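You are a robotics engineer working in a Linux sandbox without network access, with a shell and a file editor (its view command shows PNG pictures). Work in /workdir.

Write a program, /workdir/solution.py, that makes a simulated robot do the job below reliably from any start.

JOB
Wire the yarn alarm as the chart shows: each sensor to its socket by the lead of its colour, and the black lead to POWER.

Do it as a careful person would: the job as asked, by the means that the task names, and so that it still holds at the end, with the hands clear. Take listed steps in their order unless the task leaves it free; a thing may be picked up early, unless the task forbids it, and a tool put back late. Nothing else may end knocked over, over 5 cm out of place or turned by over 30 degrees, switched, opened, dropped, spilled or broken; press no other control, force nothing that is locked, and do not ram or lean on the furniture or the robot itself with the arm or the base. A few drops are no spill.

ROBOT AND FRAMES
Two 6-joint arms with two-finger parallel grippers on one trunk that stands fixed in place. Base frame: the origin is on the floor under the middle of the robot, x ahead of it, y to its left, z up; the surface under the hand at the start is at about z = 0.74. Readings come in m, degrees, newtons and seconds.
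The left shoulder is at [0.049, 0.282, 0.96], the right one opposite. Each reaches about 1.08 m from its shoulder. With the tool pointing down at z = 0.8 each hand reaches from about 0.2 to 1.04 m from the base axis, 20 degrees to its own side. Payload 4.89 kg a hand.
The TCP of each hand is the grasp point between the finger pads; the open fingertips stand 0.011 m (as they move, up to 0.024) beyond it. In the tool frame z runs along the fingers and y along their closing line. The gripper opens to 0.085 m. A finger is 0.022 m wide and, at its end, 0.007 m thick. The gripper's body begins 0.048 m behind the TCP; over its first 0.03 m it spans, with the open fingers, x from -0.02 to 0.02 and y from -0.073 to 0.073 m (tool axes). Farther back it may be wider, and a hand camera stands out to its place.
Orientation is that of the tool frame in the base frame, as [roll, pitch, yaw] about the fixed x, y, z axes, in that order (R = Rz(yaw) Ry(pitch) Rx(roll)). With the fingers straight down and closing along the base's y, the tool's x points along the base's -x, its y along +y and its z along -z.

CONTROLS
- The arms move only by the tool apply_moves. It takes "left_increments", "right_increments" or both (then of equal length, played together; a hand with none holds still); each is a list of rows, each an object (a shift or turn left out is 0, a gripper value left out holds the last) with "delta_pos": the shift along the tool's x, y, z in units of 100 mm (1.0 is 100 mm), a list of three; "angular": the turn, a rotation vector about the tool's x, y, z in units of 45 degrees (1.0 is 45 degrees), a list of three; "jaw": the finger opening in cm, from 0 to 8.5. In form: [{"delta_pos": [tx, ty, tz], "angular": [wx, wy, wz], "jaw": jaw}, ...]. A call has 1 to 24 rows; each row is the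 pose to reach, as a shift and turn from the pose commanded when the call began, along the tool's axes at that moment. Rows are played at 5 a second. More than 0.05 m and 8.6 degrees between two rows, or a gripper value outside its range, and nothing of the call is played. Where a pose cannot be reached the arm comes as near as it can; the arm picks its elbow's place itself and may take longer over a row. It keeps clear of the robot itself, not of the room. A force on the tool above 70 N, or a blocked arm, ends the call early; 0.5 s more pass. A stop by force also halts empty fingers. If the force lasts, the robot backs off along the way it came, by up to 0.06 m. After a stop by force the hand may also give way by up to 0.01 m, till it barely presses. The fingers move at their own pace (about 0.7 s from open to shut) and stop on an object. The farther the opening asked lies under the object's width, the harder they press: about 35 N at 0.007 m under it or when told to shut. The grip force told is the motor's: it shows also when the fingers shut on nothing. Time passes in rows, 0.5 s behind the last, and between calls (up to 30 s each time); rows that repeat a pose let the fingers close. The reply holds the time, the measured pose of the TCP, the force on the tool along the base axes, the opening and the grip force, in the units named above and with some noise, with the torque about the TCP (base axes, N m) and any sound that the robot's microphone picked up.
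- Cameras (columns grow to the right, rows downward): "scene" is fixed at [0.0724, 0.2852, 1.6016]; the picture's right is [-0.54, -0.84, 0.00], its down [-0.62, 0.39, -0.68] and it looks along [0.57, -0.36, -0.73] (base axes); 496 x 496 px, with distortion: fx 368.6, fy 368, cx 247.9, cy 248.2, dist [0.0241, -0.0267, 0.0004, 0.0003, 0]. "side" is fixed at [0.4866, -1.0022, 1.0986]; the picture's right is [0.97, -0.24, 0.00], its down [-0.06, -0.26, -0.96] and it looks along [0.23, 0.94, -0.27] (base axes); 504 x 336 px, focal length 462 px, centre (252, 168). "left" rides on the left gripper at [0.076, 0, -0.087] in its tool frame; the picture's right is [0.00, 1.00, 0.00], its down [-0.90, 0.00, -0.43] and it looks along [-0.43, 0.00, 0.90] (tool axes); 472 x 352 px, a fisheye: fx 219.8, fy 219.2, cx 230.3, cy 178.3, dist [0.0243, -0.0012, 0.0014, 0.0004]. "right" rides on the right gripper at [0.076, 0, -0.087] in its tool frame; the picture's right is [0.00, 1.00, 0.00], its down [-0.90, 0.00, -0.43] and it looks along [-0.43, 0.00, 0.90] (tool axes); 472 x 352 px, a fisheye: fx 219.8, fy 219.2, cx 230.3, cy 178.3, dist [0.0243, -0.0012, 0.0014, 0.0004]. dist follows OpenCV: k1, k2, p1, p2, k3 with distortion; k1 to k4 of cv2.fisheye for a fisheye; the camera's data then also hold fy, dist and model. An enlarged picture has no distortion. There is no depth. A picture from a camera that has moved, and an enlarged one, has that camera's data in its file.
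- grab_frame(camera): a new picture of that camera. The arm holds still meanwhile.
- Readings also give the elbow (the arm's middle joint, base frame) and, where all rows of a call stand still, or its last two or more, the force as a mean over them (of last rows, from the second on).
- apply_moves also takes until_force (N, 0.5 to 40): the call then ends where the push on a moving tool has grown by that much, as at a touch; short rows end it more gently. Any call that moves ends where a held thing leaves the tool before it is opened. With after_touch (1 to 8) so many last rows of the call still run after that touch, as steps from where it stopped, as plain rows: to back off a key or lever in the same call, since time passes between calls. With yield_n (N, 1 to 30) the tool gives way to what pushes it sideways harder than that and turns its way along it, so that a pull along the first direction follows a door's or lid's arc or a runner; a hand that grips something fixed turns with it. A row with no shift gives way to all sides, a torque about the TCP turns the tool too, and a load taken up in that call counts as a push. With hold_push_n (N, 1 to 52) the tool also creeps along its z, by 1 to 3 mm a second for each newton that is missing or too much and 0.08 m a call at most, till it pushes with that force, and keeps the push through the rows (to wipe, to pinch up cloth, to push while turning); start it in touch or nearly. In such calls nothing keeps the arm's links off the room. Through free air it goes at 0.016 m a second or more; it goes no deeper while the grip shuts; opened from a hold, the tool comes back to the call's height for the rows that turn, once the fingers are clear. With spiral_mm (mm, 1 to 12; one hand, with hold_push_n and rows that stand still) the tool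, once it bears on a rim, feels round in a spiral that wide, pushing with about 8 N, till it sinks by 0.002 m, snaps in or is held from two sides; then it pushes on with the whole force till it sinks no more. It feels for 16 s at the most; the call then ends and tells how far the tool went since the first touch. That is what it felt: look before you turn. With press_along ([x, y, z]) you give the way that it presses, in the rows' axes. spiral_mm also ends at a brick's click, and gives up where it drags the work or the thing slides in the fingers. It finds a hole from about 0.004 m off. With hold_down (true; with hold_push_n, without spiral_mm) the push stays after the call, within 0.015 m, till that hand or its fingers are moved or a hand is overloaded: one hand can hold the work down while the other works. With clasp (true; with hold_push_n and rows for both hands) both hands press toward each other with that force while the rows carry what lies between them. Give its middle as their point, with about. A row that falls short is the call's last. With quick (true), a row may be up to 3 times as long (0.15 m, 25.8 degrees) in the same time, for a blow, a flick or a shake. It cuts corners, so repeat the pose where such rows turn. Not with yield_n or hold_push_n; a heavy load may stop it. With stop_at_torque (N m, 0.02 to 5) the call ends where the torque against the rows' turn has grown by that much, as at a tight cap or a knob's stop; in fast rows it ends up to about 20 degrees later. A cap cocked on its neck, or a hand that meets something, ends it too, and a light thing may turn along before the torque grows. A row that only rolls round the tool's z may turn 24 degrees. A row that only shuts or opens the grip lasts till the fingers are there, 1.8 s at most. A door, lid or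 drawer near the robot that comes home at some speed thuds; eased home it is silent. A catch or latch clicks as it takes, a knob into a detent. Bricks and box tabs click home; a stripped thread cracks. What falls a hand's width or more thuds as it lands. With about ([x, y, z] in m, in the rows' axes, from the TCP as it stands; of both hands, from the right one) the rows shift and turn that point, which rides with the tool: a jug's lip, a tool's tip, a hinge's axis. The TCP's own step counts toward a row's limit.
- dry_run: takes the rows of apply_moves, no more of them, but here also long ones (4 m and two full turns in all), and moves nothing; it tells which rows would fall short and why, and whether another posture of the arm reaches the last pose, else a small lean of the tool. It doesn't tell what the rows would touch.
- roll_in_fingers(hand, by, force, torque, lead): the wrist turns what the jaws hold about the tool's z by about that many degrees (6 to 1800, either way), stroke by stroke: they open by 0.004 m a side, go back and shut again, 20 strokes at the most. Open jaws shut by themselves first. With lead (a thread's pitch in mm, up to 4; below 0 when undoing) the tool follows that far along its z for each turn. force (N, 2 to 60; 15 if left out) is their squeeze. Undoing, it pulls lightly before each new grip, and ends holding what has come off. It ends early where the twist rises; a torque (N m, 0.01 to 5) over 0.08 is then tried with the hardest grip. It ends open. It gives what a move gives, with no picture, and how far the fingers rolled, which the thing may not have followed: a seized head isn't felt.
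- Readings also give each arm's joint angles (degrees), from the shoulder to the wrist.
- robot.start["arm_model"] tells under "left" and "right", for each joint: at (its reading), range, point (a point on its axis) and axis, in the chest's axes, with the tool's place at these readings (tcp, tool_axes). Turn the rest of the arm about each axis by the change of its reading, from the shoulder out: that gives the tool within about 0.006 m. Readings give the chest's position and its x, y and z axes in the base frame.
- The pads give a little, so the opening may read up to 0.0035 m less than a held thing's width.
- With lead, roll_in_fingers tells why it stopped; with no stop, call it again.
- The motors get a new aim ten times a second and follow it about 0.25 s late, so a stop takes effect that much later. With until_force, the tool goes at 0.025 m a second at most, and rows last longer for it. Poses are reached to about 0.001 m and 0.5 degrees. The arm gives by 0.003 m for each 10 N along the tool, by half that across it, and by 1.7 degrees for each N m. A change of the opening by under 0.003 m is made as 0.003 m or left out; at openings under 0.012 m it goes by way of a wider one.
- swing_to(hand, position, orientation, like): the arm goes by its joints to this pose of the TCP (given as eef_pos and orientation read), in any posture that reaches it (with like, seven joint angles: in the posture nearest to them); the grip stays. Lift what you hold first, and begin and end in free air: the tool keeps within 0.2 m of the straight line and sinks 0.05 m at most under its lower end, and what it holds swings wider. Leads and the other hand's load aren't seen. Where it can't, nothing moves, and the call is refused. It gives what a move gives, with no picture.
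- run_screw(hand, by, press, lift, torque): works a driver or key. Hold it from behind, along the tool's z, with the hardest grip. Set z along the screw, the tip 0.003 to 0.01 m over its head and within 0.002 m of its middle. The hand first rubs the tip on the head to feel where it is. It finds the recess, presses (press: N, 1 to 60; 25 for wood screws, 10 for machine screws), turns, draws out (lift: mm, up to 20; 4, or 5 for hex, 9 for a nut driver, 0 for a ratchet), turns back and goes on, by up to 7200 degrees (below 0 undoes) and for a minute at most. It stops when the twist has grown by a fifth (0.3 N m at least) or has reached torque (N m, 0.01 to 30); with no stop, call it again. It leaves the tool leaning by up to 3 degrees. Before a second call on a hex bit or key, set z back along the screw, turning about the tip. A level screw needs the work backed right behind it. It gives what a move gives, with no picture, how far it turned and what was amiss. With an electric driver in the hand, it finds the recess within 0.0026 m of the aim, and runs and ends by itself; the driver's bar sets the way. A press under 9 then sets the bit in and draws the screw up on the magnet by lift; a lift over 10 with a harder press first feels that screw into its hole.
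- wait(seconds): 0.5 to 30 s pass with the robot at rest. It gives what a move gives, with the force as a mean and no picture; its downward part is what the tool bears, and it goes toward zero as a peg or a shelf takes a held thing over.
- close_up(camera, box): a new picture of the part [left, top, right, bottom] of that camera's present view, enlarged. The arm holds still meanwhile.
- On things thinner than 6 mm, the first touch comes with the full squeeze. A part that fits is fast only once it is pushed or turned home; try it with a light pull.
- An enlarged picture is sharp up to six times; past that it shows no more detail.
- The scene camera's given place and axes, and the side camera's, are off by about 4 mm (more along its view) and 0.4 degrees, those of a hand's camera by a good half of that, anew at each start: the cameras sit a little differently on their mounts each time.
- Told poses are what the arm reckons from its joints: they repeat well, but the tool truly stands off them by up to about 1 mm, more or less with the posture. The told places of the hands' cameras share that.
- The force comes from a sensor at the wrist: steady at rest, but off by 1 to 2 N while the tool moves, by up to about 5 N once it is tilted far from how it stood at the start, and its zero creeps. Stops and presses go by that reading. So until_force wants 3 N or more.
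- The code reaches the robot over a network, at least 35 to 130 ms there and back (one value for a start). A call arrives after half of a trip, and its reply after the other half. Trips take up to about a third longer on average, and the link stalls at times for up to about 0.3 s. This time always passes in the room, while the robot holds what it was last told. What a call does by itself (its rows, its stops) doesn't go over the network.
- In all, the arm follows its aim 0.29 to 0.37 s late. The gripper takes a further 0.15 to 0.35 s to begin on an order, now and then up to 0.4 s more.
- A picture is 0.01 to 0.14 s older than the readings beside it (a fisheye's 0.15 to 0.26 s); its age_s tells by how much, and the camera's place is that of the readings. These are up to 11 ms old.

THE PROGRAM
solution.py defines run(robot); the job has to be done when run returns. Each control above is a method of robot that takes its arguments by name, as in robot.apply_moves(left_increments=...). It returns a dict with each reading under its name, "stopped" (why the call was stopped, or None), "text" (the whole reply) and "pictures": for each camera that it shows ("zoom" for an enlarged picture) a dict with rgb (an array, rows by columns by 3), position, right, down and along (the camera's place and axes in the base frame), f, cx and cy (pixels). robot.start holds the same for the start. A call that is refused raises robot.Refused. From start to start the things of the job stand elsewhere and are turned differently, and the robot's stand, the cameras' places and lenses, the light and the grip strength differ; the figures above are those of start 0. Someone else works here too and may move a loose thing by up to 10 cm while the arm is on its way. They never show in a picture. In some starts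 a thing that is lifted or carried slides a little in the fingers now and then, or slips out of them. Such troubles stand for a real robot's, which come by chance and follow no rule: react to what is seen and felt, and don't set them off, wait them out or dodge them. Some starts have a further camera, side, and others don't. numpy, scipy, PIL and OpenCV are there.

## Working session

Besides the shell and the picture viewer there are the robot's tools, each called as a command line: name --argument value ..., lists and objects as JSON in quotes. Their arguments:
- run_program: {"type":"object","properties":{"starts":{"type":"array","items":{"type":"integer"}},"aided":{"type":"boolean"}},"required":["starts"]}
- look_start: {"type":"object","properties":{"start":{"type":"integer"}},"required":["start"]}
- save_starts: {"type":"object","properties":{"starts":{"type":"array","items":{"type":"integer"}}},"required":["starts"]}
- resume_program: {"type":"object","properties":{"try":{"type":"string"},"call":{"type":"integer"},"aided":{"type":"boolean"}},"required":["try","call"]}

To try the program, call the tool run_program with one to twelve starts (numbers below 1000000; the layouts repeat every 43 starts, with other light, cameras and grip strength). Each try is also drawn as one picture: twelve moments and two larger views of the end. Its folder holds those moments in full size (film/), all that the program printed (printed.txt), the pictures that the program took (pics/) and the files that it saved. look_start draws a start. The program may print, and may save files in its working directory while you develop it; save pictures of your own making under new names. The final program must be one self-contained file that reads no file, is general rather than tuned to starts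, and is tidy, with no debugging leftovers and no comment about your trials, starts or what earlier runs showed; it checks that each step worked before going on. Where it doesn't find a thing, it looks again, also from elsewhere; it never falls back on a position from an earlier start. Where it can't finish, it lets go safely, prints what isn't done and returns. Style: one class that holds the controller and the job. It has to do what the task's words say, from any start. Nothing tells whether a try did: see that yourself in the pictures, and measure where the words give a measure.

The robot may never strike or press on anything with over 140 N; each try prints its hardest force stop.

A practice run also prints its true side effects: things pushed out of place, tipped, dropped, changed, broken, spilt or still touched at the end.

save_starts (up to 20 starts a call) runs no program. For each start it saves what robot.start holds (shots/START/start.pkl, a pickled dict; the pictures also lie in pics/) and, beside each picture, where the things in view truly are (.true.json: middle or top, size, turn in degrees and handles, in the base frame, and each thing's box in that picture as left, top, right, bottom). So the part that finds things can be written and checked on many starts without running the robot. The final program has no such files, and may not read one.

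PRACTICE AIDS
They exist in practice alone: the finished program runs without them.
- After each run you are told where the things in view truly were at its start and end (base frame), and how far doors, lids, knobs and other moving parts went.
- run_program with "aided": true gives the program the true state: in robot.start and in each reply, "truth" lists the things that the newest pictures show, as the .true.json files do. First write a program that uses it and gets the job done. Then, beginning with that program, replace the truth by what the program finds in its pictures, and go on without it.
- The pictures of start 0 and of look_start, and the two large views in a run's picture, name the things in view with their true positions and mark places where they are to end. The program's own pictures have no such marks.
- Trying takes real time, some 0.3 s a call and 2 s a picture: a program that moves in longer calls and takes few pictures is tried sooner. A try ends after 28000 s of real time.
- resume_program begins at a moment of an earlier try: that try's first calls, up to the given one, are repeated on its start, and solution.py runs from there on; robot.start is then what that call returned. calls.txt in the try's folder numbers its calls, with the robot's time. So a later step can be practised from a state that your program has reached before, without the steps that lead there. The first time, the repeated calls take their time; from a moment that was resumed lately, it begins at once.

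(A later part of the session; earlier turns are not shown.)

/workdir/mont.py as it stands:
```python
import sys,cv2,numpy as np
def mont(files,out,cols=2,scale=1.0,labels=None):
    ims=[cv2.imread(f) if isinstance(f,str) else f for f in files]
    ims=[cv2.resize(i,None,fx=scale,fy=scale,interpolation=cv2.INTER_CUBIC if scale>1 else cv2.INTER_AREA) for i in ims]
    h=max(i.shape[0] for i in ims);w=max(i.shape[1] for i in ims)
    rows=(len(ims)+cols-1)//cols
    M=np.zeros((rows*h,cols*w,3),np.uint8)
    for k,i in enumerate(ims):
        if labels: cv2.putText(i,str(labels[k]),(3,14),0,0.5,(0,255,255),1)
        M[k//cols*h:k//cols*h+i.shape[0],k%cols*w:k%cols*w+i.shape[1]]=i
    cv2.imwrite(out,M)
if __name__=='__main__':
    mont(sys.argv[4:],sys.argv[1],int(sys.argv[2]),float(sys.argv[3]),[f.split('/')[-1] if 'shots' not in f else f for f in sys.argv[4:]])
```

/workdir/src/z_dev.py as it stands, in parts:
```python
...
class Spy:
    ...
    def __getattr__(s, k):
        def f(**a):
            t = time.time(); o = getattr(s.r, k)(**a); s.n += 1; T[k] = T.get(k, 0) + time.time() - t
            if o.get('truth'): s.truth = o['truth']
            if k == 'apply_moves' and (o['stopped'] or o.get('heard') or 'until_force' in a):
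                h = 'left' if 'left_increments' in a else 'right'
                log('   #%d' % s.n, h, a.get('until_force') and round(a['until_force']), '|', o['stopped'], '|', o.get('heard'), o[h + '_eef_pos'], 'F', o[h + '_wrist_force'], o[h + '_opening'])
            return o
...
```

resume_program --try "runs/012_start30" --call 73 --aided true

```text
start 30: the program ran to its end; ended at 161 s after 31 calls; force stops 0; side effects: ya yellow lead b is still touched; picture: runs/013_start30/film.png
truly, at the start (base frame, m): red lead middle [0.754, -0.256, 0.743]; red plug middle [0.729, -0.149, 0.746], turned 176.0 degrees; red plug middle [0.777, -0.149, 0.746], turned 21.0 degrees; yellow lead middle [1.032, 0.36, 0.743]; yellow plug middle [0.952, 0.284, 0.746], turned 133.0 degrees; yellow plug middle [0.992, 0.257, 0.746], turned 139.0 degrees; blue lead middle [0.731, 0.457, 0.743]; blue plug middle [0.721, 0.348, 0.746], turned 179.0 degrees; blue plug middle [0.768, 0.354, 0.746], turned 15.0 degrees; green lead middle [0.843, 0.506, 0.743]; green plug middle [0.845, 0.396, 0.746], turned 18.0 degrees; green plug middle [0.891, 0.408, 0.746], turned 174.0 degrees; orange lead middle [0.831, -0.314, 0.743]; orange plug middle [0.825, -0.205, 0.746], turned 164.0 degrees; orange plug middle [0.872, -0.212, 0.746], turned 151.0 degrees; power lead middle [0.925, -0.248, 0.742]
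truly, at the end (base frame, m): red lead middle [0.754, -0.256, 0.743]; red plug middle [0.729, -0.149, 0.746], turned 176.0 degrees; red plug middle [0.777, -0.149, 0.746], turned 21.0 degrees; yellow lead middle [0.821, -0.129, 1.07]; yellow plug middle [0.822, -0.13, 0.898], turned 47.0 degrees; yellow plug middle [0.812, -0.096, 1.228], turned 0.0 degrees; blue lead middle [0.731, 0.457, 0.743]; blue plug middle [0.721, 0.348, 0.746], turned 179.0 degrees; blue plug middle [0.768, 0.354, 0.746], turned 15.0 degrees; green lead middle [0.843, 0.506, 0.743]; green plug middle [0.845, 0.396, 0.746], turned 18.0 degrees; green plug middle [0.891, 0.408, 0.746], turned 174.0 degrees; orange lead middle [0.831, -0.314, 0.743]; orange plug middle [0.825, -0.205, 0.746], turned 164.0 degrees; orange plug middle [0.872, -0.212, 0.746], turned 151.0 degrees; power lead middle [0.925, -0.248, 0.742]
```

```bash
cd /workdir; cut -c1-110 runs/013_start30/log.txt | awk 'NR%2==1'; sed -i "s/'|', o\['stopped'\], '|'/'|', (o['stopped'] or '').replace('the force on the tool changed by as much as was asked', 'F').split(';')[0][:110], '|'/" src/z_dev.py;  grep  "#71 \|#82 \|#87 \|#100 \|#118 \|#119 " runs/012_start11/log.txt | grep stopped | sed 's/stopped in row[^|]*|//'; grep zoom -c runs/012_start11/calls.txt; ls runs/012_start11/pics/*.png | tail -18 | xargs -n1 basename | tr '\n' ' '; python3 mont.py v/a.png 4 1 runs/013_start30/pics/002*.png runs/012_start30/film/11* $(ls runs/012_start11/pics/*.png | sed -n '29,30p')
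```

```text
137.5 [([0.823, -0.129, 0.899], 67), ([0.812, -0.096, 1.228], 91)]
137.5 [([0.822, -0.129, 0.899], 67), ([0.812, -0.096, 1.228], 91)]
141.4 [([0.822, -0.13, 0.898], 67), ([0.812, -0.096, 1.228], 91)]
141.4 [([0.822, -0.13, 0.898], 67), ([0.812, -0.096, 1.228], 91)]
145.2 [([0.822, -0.13, 0.898], 67), ([0.812, -0.096, 1.228], 91)]
145.2 [([0.822, -0.13, 0.898], 67), ([0.812, -0.096, 1.228], 91)]
149.1 [([0.822, -0.13, 0.898], 67), ([0.812, -0.096, 1.228], 91)]
149.1 [([0.822, -0.13, 0.898], 67), ([0.812, -0.096, 1.228], 91)]
152.9 [([0.822, -0.13, 0.898], 67), ([0.812, -0.096, 1.228], 91)]
152.9 [([0.822, -0.13, 0.898], 67), ([0.812, -0.096, 1.228], 91)]
156.8 [([0.822, -0.13, 0.898], 67), ([0.812, -0.096, 1.228], 91)]
156.8 [([0.822, -0.13, 0.898], 67), ([0.812, -0.096, 1.228], 91)]
   #71 right 18 |  snap [0.7816, 0.0666, 0.8216] F [0.1, -0.2, -1.5] 0.0128
   #82 left 6 |  None [0.6612, 0.1119, 0.8244] F [-1.1, -2.5, 0.3] 0.0128
   #87 left 6 |  None [0.663, 0.1121, 0.8256] F [-1.1, -3.0, 0.2] 0.0128
   #100 left 6 |  None [0.6613, 0.1107, 0.8252] F [-0.5, -2.3, 0.6] 0.0128
   #118 left 6 |  None [0.6633, 0.1106, 0.8219] F [-0.5, -1.9, 0.7] 0.0128
   #119 left 23 |  None [0.663, 0.1107, 0.8108] F [1.3, -0.2, -1.1] 0.0128
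0
069_zoom.png 072_zoom.png 074_zoom.png 078_zoom.png 084_zoom.png 099_zoom.png 157_left.png 158_zoom.png 159_zoom.png 164_zoom.png 166_zoom.png 172_zoom.png 179_zoom.png 181_zoom.png 183_zoom.png 185_zoom.png 188_zoom.png 194_zoom.png [ WARN:0@0.020] global loadsave.cpp:275 findDecoder imread_('runs/013_start30/pics/002*.png'): can't open/read file: check file path/integrity
Traceback (most recent call last):
  File "/workdir/mont.py", line 13, in <module>
    mont(sys.argv[4:],sys.argv[1],int(sys.argv[2]),float(sys.argv[3]),[f.split('/')[-1] if 'shots' not in f else f for f in sys.argv[4:]])
    ~~~~^^^^^^^^^^^^^^^^^^^^^^^^^^^^^^^^^^^^^^^^^^^^^^^^^^^^^^^^^^^^^^^^^^^^^^^^^^^^^^^^^^^^^^^^^^^^^^^^^^^^^^^^^^^^^^^^^^^^^^^^^^^^^^^^^^
  File "/workdir/mont.py", line 4, in mont
    ims=[cv2.resize(i,None,fx=scale,fy=scale,interpolation=cv2.INTER_CUBIC if scale>1 else cv2.INTER_AREA) for i in ims]
         ~~~~~~~~~~^^^^^^^^^^^^^^^^^^^^^^^^^^^^^^^^^^^^^^^^^^^^^^^^^^^^^^^^^^^^^^^^^^^^^^^^^^^^^^^^^^^^^^^
cv2.error: OpenCV(4.12.0) /io/opencv/modules/imgproc/src/resize.cpp:4208: error: (-215:Assertion failed) !ssize.empty() in function 'resize'
```

View /workdir/v/a.png

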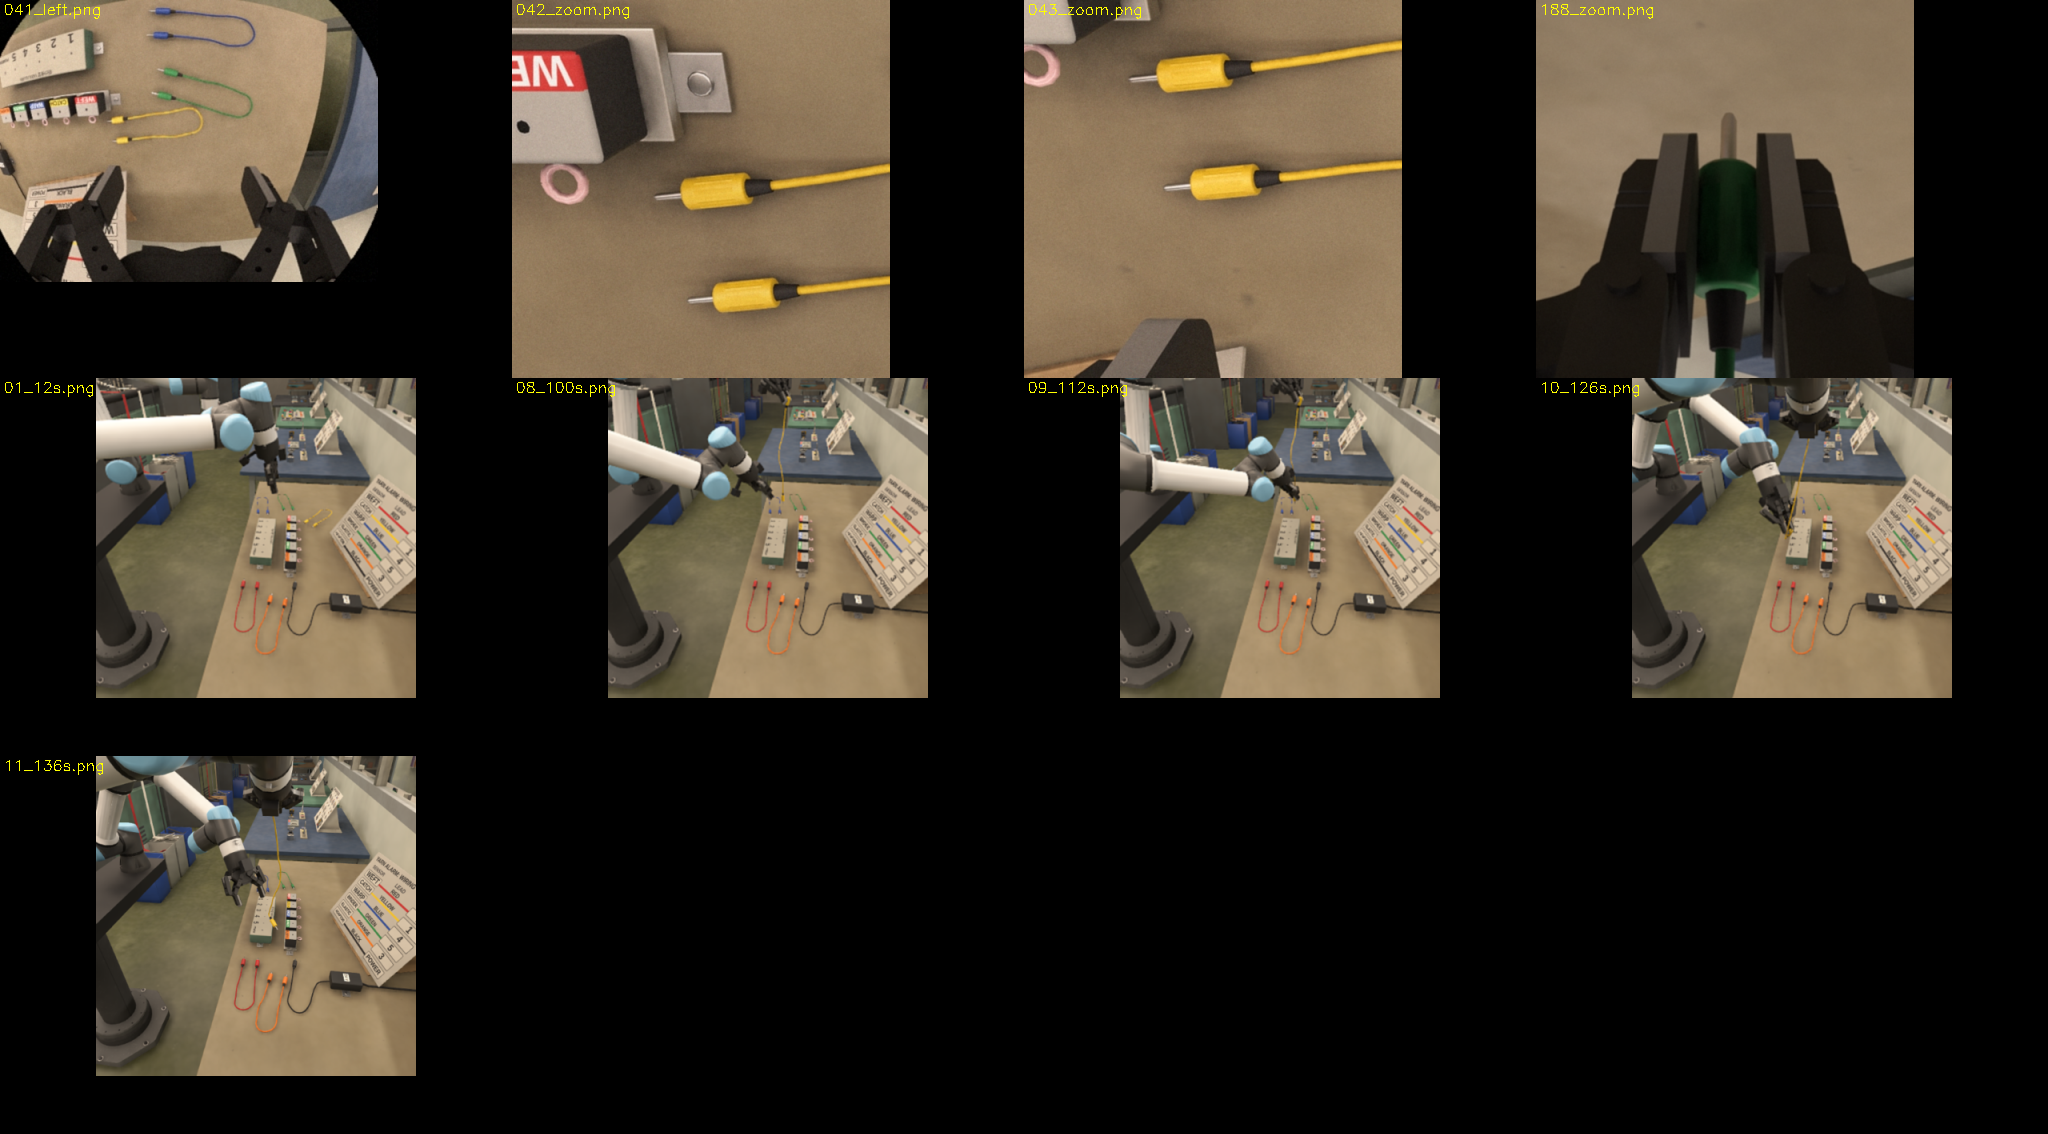

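```bash
cd /workdir && ls && cat build.sh && cat src/a_head.py src/b_geo.py
```

```text
__pycache__
build.sh
cal.pkl
clean.py
dev.py
geo.py
kin.py
mont.py
pics
runs
shots
solution.py
src
start0
t1.py
t2.py
t3.py
t4.py
t5.py
t6.py
t_bundle.py
t_fing.py
tl.py
v
#!/bin/bash
cd /workdir; cat src/a_head.py src/b_geo.py src/c_vis.py src/d_ctl.py src/e_job.py > clean.py
if [ "$1" = clean ]; then cp clean.py solution.py; else cat clean.py src/z_dev.py $1 > solution.py; fi
python3 -m py_compile solution.py && wc -l solution.py
"""Wire the yarn alarm as its chart shows.

The hand cameras find the sensors, the sockets and the chart, and the chart is read by matching its
numerals with those on the alarm box. Each lead is picked up by one plug; the other hand takes the
plug that then hangs below, and both plugs are pushed home, one after the other.
"""
from itertools import product

import cv2
import numpy as np
from scipy.optimize import least_squares, linear_sum_assignment, minimize
from scipy.spatial.transform import Rotation

UP = np.array([0.0, 0.0, 1.0])
HANDS = ("left", "right")
SIDE = {"left": 1.0, "right": -1.0}
OTHER = {"left": "right", "right": "left"}

# Colours of the leads: hue and its tolerance (degrees), least saturation of a lead and of small print.
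COLOURS = {"yellow": (51, 14, 0.45, 0.30), "green": (145, 28, 0.28, 0.12), "blue": (227, 18, 0.32, 0.14),
           "orange": (23, 11, 0.46, 0.32), "red": (-5, 16, 0.40, 0.15)}
TABLE_TINT = (1.08, 1.0, 0.875)

# Sizes of the parts (m). A plug's place is the front of its barrel; its axis points along the pin.
BARREL_LENGTH, BARREL_RADIUS = 0.026, 0.0064
OUTLINE_STEPS = np.array([2, 3.5, 7, 10, 13, 16, 19, 23.5]) / 1000  # where its sides are measured
PIN_LENGTH, POWER_PIN_LENGTH = 0.014, 0.0095
SOCKET_PITCH, SENSOR_PITCH, ROW_GAP = 0.044, 0.068, 0.112
BOX_HEIGHT, SENSOR_HEIGHT, LABEL_TO_HOLE = 0.040, 0.050, 0.019
CHART_LEAN, CHART_ROWS, CHART_LINE = 30.0, 0.23 - 0.038 * np.arange(6), 0.17
CHART_NUMERALS, CHART_WIDTH, CHART_HEIGHT = 0.135, 0.43, 0.31

# The gripper (tool axes) and how it works.
PAD_HALF_WIDTH, PAD_END = 0.011, 0.024
SIGHT = np.array([-0.1, 0.0, 1.0])  # where a hand camera sees past its own fingers
PLUG_LEAN = 35.0  # angle between the fingers and a held plug, so that the camera sees the pin
TABLE_HEIGHT = 0.74
HANG_LENGTH = 0.355  # from a held plug that lies level down to the front of the one that hangs

# Grasps of a lying plug: the fingers' lean (degrees), toward its pin (1) or its cable (-1), and a cost.
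GRASPS = ((90 - PLUG_LEAN, 1, 0.0), (49, 1, 0.5), (25, 1, 3.0), (0, 1, 3.2), (0, -1, 3.4), (25, -1, 3.4), (45, -1, 3.6))

# Where to try for a hole (m), along the line of sight and across it.
PECKS = [(0.0025 * along, 0.002 * across) for along, across in (
    (0, 0), (1, 0), (-1, 0), (0, 1), (0, -1), (2, 0), (-2, 0), (1, 1), (1, -1), (-1, 1), (-1, -1), (3, 0), (-3, 0))]


# ---------------------------------------------------------------------------------------- geometry

def unit(v):
    v = np.asarray(v, float)
    return v / np.linalg.norm(v, axis=-1, keepdims=True)


def heading(azimuth):
    """The level direction at this angle (degrees) from the base's x."""
    a = np.radians(azimuth)
    return np.stack([np.cos(a), np.sin(a), np.zeros_like(a)], -1)


def azimuth_of(v):
    return float(np.degrees(np.arctan2(v[1], v[0])))


def leaning(azimuth, lean):
    """Tool axes: fingers down and leaning toward the azimuth, the camera on the side they come from."""
    ahead, t = heading(azimuth), np.radians(lean)
    z, x = ahead * np.sin(t) - UP * np.cos(t), -ahead * np.cos(t) - UP * np.sin(t)
    return np.stack([x, np.cross(z, x), z], 1)


def turn_between(a, b):
    """The shortest rotation that takes direction a to direction b."""
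    return Rotation.align_vectors([b], [a])[0].as_matrix()


def grid(origin, first, second, along_first, along_second):
    """Points of a plane; rows run along the first direction, columns along the second."""
    return origin + along_first[:, None, None] * first + along_second[None, :, None] * second


def span(half, step):
    n = int(round(half / step))
    return np.arange(-n, n + 1) * step


def project(pic, points):
    """Pixels of base-frame points in a hand camera's picture, fisheye or enlarged."""
    d = np.asarray(points, float) - pic["position"]
    x, y, z = d @ pic["right"], d @ pic["down"], d @ pic["along"]
    if pic.get("model") == "fisheye":
        r = np.hypot(x, y) + 1e-12
        t = np.arctan2(r, z)
        scale = t * np.polyval([*pic["dist"][::-1], 1.0], t * t) / r
    else:
        scale = 1 / np.maximum(z, 1e-6)
    return np.stack([pic["f"] * x * scale + pic["cx"], pic.get("fy", pic["f"]) * y * scale + pic["cy"]], -1)


def in_view(pic, points):
    uv = project(pic, points)
    return np.all((uv >= 0) & (uv <= np.array(pic["rgb"].shape[1::-1]) - 1), -1)


def sample(pic, image, points):
    """Values of an image at a two-dimensional array of base-frame points; 0 outside the picture."""
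    uv = np.clip(project(pic, points), -9, 9999).astype(np.float32)
    return cv2.remap(image, uv[..., 0], uv[..., 1], cv2.INTER_LINEAR)


def remounted(pic, error):
    """The picture with its camera shifted and turned by an error of its mount (camera axes)."""
    axes = np.stack([pic["right"], pic["down"], pic["along"]], 1)
    right, down, along = (axes @ Rotation.from_rotvec(error[3:]).as_matrix()).T
    return {**pic, "position": pic["position"] + axes @ error[:3], "right": right, "down": down, "along": along}
```

```bash
cd /workdir && cat src/c_vis.py
```

```text
# ------------------------------------------------------------------------------------------ vision

def ramp(value, middle, width):
    return np.clip((value - middle) / width + 0.5, 0, 1).astype(np.float32)


def grey(pic):
    return pic["rgb"].astype(np.float32).mean(2)


def likeness(pic, colour, printed=False):
    """How much each pixel looks like a lead (or small print) of this colour, from 0 to 1."""
    rgb = cv2.GaussianBlur(pic["rgb"].astype(np.float32) / 255, (0, 0), 0.6)
    hue, saturation, value = cv2.split(cv2.cvtColor(rgb, cv2.COLOR_RGB2HSV))
    if colour == "black":
        dark = ramp(-value / np.percentile(value, 70), -0.62, 0.2) * ramp(-saturation * value, -0.12, 0.06)
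        warmth = cv2.GaussianBlur(rgb[..., 0] - rgb[..., 2], (0, 0), 1.0) / (value + 0.03)
        return dark if printed else dark * ramp(-warmth, -0.11, 0.1)
    middle, tolerance, *least = COLOURS[colour]
    off = np.abs((hue - middle + 180) % 360 - 180)
    return ramp(-off, -tolerance, 6) * ramp(saturation, least[printed], 0.12) * ramp(value, 0.12, 0.08)


def row_of(middle, yaw, pitch, count):
    """Places of a row of evenly spaced things, from the robot's left to its right."""
    return middle + np.outer((count - 1) / 2 - np.arange(count), heading(yaw + 90)) * pitch


def find_labels(pic, height):
    """The row of coloured sensor labels: its middle, its yaw and its colours from the left, or None."""
    maps, step, best = [likeness(pic, c, True) for c in COLOURS], 0.002, (0.0,)
    pitch = int(round(SENSOR_PITCH / step))
    for yaw in range(-20, 21, 2):
        plane = grid(np.array([0.8, 0, height]), heading(yaw), heading(yaw - 90), span(0.3, step), span(0.5, step))
        fill = np.array([cv2.blur(sample(pic, m, plane), (21, 7)) for m in maps])
        row = np.array([np.roll(fill, (2 - k) * pitch, 2) for k in range(5)])
        score = np.minimum(np.sqrt(row.max(0)).sum(0), np.sqrt(row.max(1)).sum(0))
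        i, j = np.unravel_index(score.argmax(), score.shape)
        if score[i, j] > best[0]:
            best = (score[i, j], plane[i, j], yaw, row[:, :, i, j])
    if best[0] < 2.5:
        return None
    return best[1], best[2], [list(COLOURS)[k] for k in linear_sum_assignment(-best[3])[1]]


def hole_contrast(pic, plane, step):
    """For each point of a level grid, how much darker it is than an even ring round it."""
    image = sample(pic, grey(pic), plane)
    r = np.hypot(*np.meshgrid(span(0.005, step), span(0.005, step)))
    core, ring = (r < 0.002) * 1.0, ((r > 0.0036) & (r < 0.005)) * 1.0
    inside = cv2.filter2D(image, -1, core / core.sum())
    around = cv2.filter2D(image, -1, ring / ring.sum())
    uneven = np.sqrt(np.maximum(cv2.filter2D(image * image, -1, ring / ring.sum()) - around ** 2, 0))
    return (around - inside - 2 * uneven) / (around + 1), image, inside, around


def find_hole(pic, guess, reach=0.006):
    """The middle of the dark hole near a guessed place, in the level plane through it, or None."""
    step = 0.00025
    plane = grid(guess, heading(0), heading(90), span(reach + 0.006, step), span(reach + 0.006, step))
    if not in_view(pic, plane).all():
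        return None
    contrast, image, inside, around = hole_contrast(pic, plane, step)
    contrast[np.linalg.norm(plane - guess, axis=-1) > reach] = -1
    at = np.unravel_index(contrast.argmax(), contrast.shape)
    if contrast[at] < 0.12:
        return None
    weight = np.clip(0.7 * around[at] + 0.3 * inside[at] - image, 0, None)
    weight *= np.linalg.norm(plane - plane[at], axis=-1) < 0.0036
    return (plane * weight[..., None]).sum((0, 1)) / weight.sum()


def find_hole_row(pic, middle, yaw, pitch, count):
    """Middle and yaw of the row of holes near a guess, or None."""
    step, best = 0.0005, (0.0,)
    for angle in yaw + span(4, 0.5):
        plane = grid(middle, heading(angle), heading(angle - 90), span(0.02, step), span(0.17, step))
        contrast = cv2.dilate(np.clip(hole_contrast(pic, plane, step)[0], 0, 0.3), np.ones((3, 3)))
        columns = plane.shape[1] // 2 + span(0.018 / step, 1)
        score = sum(contrast[:, columns + int(round((k - (count - 1) / 2) * pitch / step))] for k in range(count))
        score = cv2.GaussianBlur(score, (0, 0), 1.5)
        i, j = np.unravel_index(score.argmax(), score.shape)
        if score[i, j] > best[0]:
            best = (score[i, j], plane[i, columns[j]], angle)
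    return best[1:] if best[0] > 0.1 * count else None


def chart_axes(yaw):
    """Directions to the right along the chart and up its face."""
    t = np.radians(CHART_LEAN)
    return heading(yaw - 90), heading(yaw) * np.sin(t) + UP * np.cos(t)


def find_chart(pic, guess, yaw, reach, turn):
    """The chart's foot, its yaw and its rows' colours from the top, by its coloured lines, or None."""
    names = [*COLOURS, "black"]
    maps = [cv2.GaussianBlur(likeness(pic, c, True), (0, 0), pic["f"] * 0.005) for c in names]

    def lines(feet, angle):
        right, up = chart_axes(angle)
        points = grid(np.zeros(3), up, right, CHART_ROWS, np.linspace(-0.5, 0.5, 13) * CHART_LINE)
        on, off = (feet[:, None] + (points + up * lift).reshape(-1, 3) for lift in (0, -0.009))
        fill = [np.maximum(sample(pic, m, on) - sample(pic, m, off), 0) for m in maps]
        return np.array(fill).reshape(6, len(feet), 6, -1).mean(3)

    def score(feet, angle):
        return lines(feet, angle).max(2).sum(0)

    feet = grid(guess, heading(0), heading(90), span(reach, 0.005), span(reach, 0.02)).reshape(-1, 3)
    tried = [(score(feet, angle), angle) for angle in yaw + span(turn, 3)]
    scores, angle = max(tried, key=lambda t: t[0].max())
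    foot = feet[scores.argmax()]
    fit = minimize(lambda v: -score((foot + [v[0] / 200, v[1] / 100, 0])[None], angle + v[2])[0], np.zeros(3),
                   method="Nelder-Mead", options={"initial_simplex": np.vstack([np.zeros(3), np.eye(3)])}).x
    foot, angle = foot + [fit[0] / 200, fit[1] / 100, 0], angle + fit[2]
    fill = lines(foot[None], angle)[:, 0].T
    order = linear_sum_assignment(-fill)[1]
    if np.sort(fill[np.arange(6), order])[1] < 0.15:
        return None
    return foot, angle, [names[k] for k in order]


def white_balance(pic, height):
    """Gains that give the table, which fills most of the picture, the same pale tint in any camera."""
    plane = grid(np.array([0.85, 0, height]), heading(0), heading(90), span(0.15, 0.005), span(0.45, 0.005))
    rgb = sample(pic, pic["rgb"].astype(np.float32), plane).reshape(-1, 3)
    rgb = rgb[rgb.min(1) > 40]
    gains = np.array(TABLE_TINT) / np.median(rgb / rgb[:, 1:2], 0)
    return (gains / gains.max()).astype(np.float32)


def glyph(pic, middle, right, up, half_width):
    """The dark print round a point of a plane, scaled to one height, as a unit vector, or None."""
    step = 0.0004
    plane = grid(middle, -up, right, span(0.015, step), span(half_width, step))
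    if not in_view(pic, plane).all():
        return None
    image = cv2.GaussianBlur(sample(pic, grey(pic), plane), (0, 0), 0.8)
    paper, darkest = np.percentile(image, 75), np.percentile(image[15:-15], 1)
    ink = np.clip((paper - image) / max(paper - darkest, 1), 0, 1)
    _, labels, boxes, _ = cv2.connectedComponentsWithStats((ink > 0.5).astype(np.uint8))
    level = len(ink) / 2
    parts = [k for k, (_, y, _, h, area) in enumerate(boxes)
             if k and y + 3 < level < y + h - 3 and h < len(ink) - 4 and area > 40]
    if not parts:
        return None
    ys, xs = np.nonzero(np.isin(labels, parts))
    scale = 24 / (np.ptp(ys) + 1)
    shift = np.array([24, 16]) - scale * np.array([xs.min() + xs.max(), ys.min() + ys.max()]) / 2
    ink *= cv2.dilate(np.isin(labels, parts).astype(np.uint8), np.ones((3, 3)))
    shape = cv2.warpAffine(ink, np.array([[scale, 0, shift[0]], [0, scale, shift[1]]]), (48, 32))
    shape = cv2.GaussianBlur(shape, (0, 0), 1.2).ravel()
    return unit(shape - shape.mean())


def find_plugs(pic, colour, plane, allowed=1.0, angles=range(0, 360, 10)):
    """Plugs that lie in the plane of a grid, best first: score, barrel's front and axis of each.

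    The angles are those of the pin, from the grid's first direction toward its second.
    """
    first, second = plane[1, 0] - plane[0, 0], plane[0, 1] - plane[0, 0]
    step = np.linalg.norm(first)
    dark = sample(pic, likeness(pic, "black", True), plane)
    tint = dark if colour == "black" else sample(pic, likeness(pic, colour), plane)
    x, y = np.meshgrid(span(0.028, step), span(0.028, step), indexing="ij")
    turns, scores = heading(np.array(angles, float)), []
    for c, s, _ in turns:
        along, across = x * c + y * s, np.abs(y * c - x * s)

        def mean(image, back, front, inner, outer):
            kernel = ((along > back) & (along < front) & (across >= inner) & (across < outer)).astype(np.float32)
            return cv2.filter2D(image, -1, kernel / kernel.sum(), borderType=cv2.BORDER_CONSTANT)

        score = mean(tint, -0.012, 0.012, 0, 0.0055) - 0.7 * mean(tint, -0.012, 0.012, 0.009, 0.013)
        score -= 0.5 * mean(tint, 0.016, 0.024, 0, 0.006)
        boot = mean(dark, -0.022, -0.015, 0, 0.0025) - mean(dark, 0.016, 0.026, 0, 0.0025)
        scores.append(score + 0.4 * boot * np.clip(score * 2, 0, 1))
    best, found = np.max(scores, 0) * allowed * in_view(pic, plane), []
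    while len(found) < 4 and best.max() > 0.7:
        at = np.unravel_index(best.argmax(), best.shape)
        c, s, _ = turns[np.argmax([score[at] for score in scores])]
        axis, side = (first * c + second * s) / step, (second * c - first * s) / step
        found.append((float(best[at]), plane[at] + axis * BARREL_LENGTH / 2, axis))
        best[np.hypot((plane - plane[at]) @ axis / 0.024, (plane - plane[at]) @ side / 0.011) < 1] = 0
    return found


def barrel_outline(front, axis, eye, with_back):
    """Points on a barrel's outline as seen from the eye, and the outline's normals there."""
    view = unit(eye - front + axis * BARREL_LENGTH / 2)
    side = unit(np.cross(axis, view))
    near = np.cross(side, axis)
    facing, rim = np.sign(axis @ view), BARREL_RADIUS - 0.0008
    points, tangents, outward = [], [], []
    for sign in (-1, 1):
        for back in OUTLINE_STEPS:
            points.append(front - axis * back + sign * side * BARREL_RADIUS)
            tangents.append(axis)
            outward.append(sign * side)
    arcs = [(front, axis, -facing * rim, rim, (-50, -42, -34, 34, 42, 50))]
    if with_back:
        bulge = 0.0038 if facing < 0 else rim
        arcs.append((front - axis * BARREL_LENGTH, -axis, bulge, bulge, (-25, -15, -5, 5, 15, 25)))
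    for middle, out, bulge, radius, angles in arcs:
        for a in np.radians(angles):
            points.append(middle + side * radius * np.sin(a) + near * bulge * np.cos(a))
            tangents.append(side * radius * np.cos(a) - near * bulge * np.sin(a))
            outward.append(out)
    normals = unit(np.cross(np.array(points) - eye, tangents))
    return np.array(points), normals * np.sign((normals * outward).sum(1))[:, None]


def fit_plug(pics, colour, front, axis, doubt, tilt_doubt, reach=0.005):
    """Fit a barrel to its outline in some pictures, beginning at a guess.

    doubt is the guess's error along the base axes (m), tilt_doubt that of its axis about them (rad).
    Gives the barrel's front, its axis and the share of the outline that the worst picture shows.
    """
    maps = [-1.5 * np.log(grey(pic) + 10) if colour == "black" else likeness(pic, colour) for pic in pics]
    first_middle, first_axis = front - axis * BARREL_LENGTH / 2, axis
    middle, swell, step, shown = first_middle.copy(), np.zeros(2), 0.0001, 0.0
    ribbed = np.tile((OUTLINE_STEPS > 0.005) & (OUTLINE_STEPS < 0.022), 2)
    for window in (reach, reach, reach / 2, 0.002, 0.0015, 0.001):
        rows, gaps, trust = [], [], []
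        offsets = span(window + 0.001, step)
        for pic, tint in zip(pics, maps):
            points, normals = barrel_outline(middle + axis * BARREL_LENGTH / 2, axis, pic["position"], colour != "black")
            profiles = sample(pic, tint, points[:, None] + offsets[None, :, None] * normals[:, None])
            kernel = np.concatenate([np.linspace(0.5, 1.5, 10), [0], -np.linspace(1.5, 0.5, 10)])[None] / 10
            edges = cv2.filter2D(profiles, -1, kernel)[:, 10:-10]
            at = (edges * (1 - 0.3 * (offsets[10:-10] / window) ** 2)).argmax(1)
            widening = np.column_stack([np.ones(len(at)), np.append(ribbed, np.zeros(len(at) - len(ribbed)))])
            gaps.append(offsets[10 + at] - widening @ swell)
            trust.append((edges[np.arange(len(at)), at] > 0.3) & in_view(pic, points))
            rows.append(np.column_stack([normals, np.cross(points - middle, normals), widening]))
        matrix, gap, good = np.vstack(rows), np.concatenate(gaps), np.concatenate(trust)
        prior = np.diag(1 / np.concatenate([np.broadcast_to(doubt, 3), np.broadcast_to(tilt_doubt, 3), [0.0003] * 2]))
        back = np.concatenate([first_middle - middle, np.cross(axis, first_axis), 0.0002 - swell])
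        change = np.zeros(8)
        for spread in (window, window / 2, window / 4, window / 4):
            weight = good / np.hypot(1, (gap - matrix @ change) / spread) / 0.0003
            change = np.linalg.lstsq(np.vstack([matrix * weight[:, None], prior]),
                                     np.concatenate([gap * weight, prior @ back]), rcond=None)[0]
        middle, axis, swell = middle + change[:3], Rotation.from_rotvec(change[3:6]).apply(axis), swell + change[6:]
        shown = (good & (np.abs(gap - matrix @ change) < 0.0007)).reshape(len(pics), -1).mean(1).min()
    return middle + axis * BARREL_LENGTH / 2, axis, shown


def calibrate(sightings, rows):
    """Adjust both rows of holes and both cameras' mounts to all sightings of the holes.

    sightings holds hand, picture, hole numbers and pixels for each view; rows holds middle and yaw
    of the sockets and of the sensors. Gives the eleven holes and each hand's mount error.
    """
    def unpack(v):
        holes = np.vstack([row_of(middle + v[4 * k:4 * k + 3] * 0.02, yaw + 5 * v[4 * k + 3], pitch, count)
                           for k, ((middle, yaw), pitch, count)
                           in enumerate(zip(rows, (SOCKET_PITCH, SENSOR_PITCH), (6, 5)))])
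        mounts = v[8:20].reshape(2, 6) * np.repeat([0.002, 0.004], 3)
        return holes + v[20:53].reshape(11, 3) * 0.0001, dict(zip(HANDS, mounts)), v[53:].reshape(-1, 3) * 0.0004

    def misfit(v):
        holes, mounts, shifts = unpack(v)
        errors = [(project(remounted(pic, mounts[hand]), holes[numbers] + shift) - pixels).ravel() / pic["f"] / 0.0005
                  for (hand, pic, numbers, pixels), shift in zip(sightings, shifts)]
        return np.concatenate([*errors, v])

    return unpack(least_squares(misfit, np.zeros(53 + 3 * len(sightings)), loss="soft_l1").x)[:2]
```

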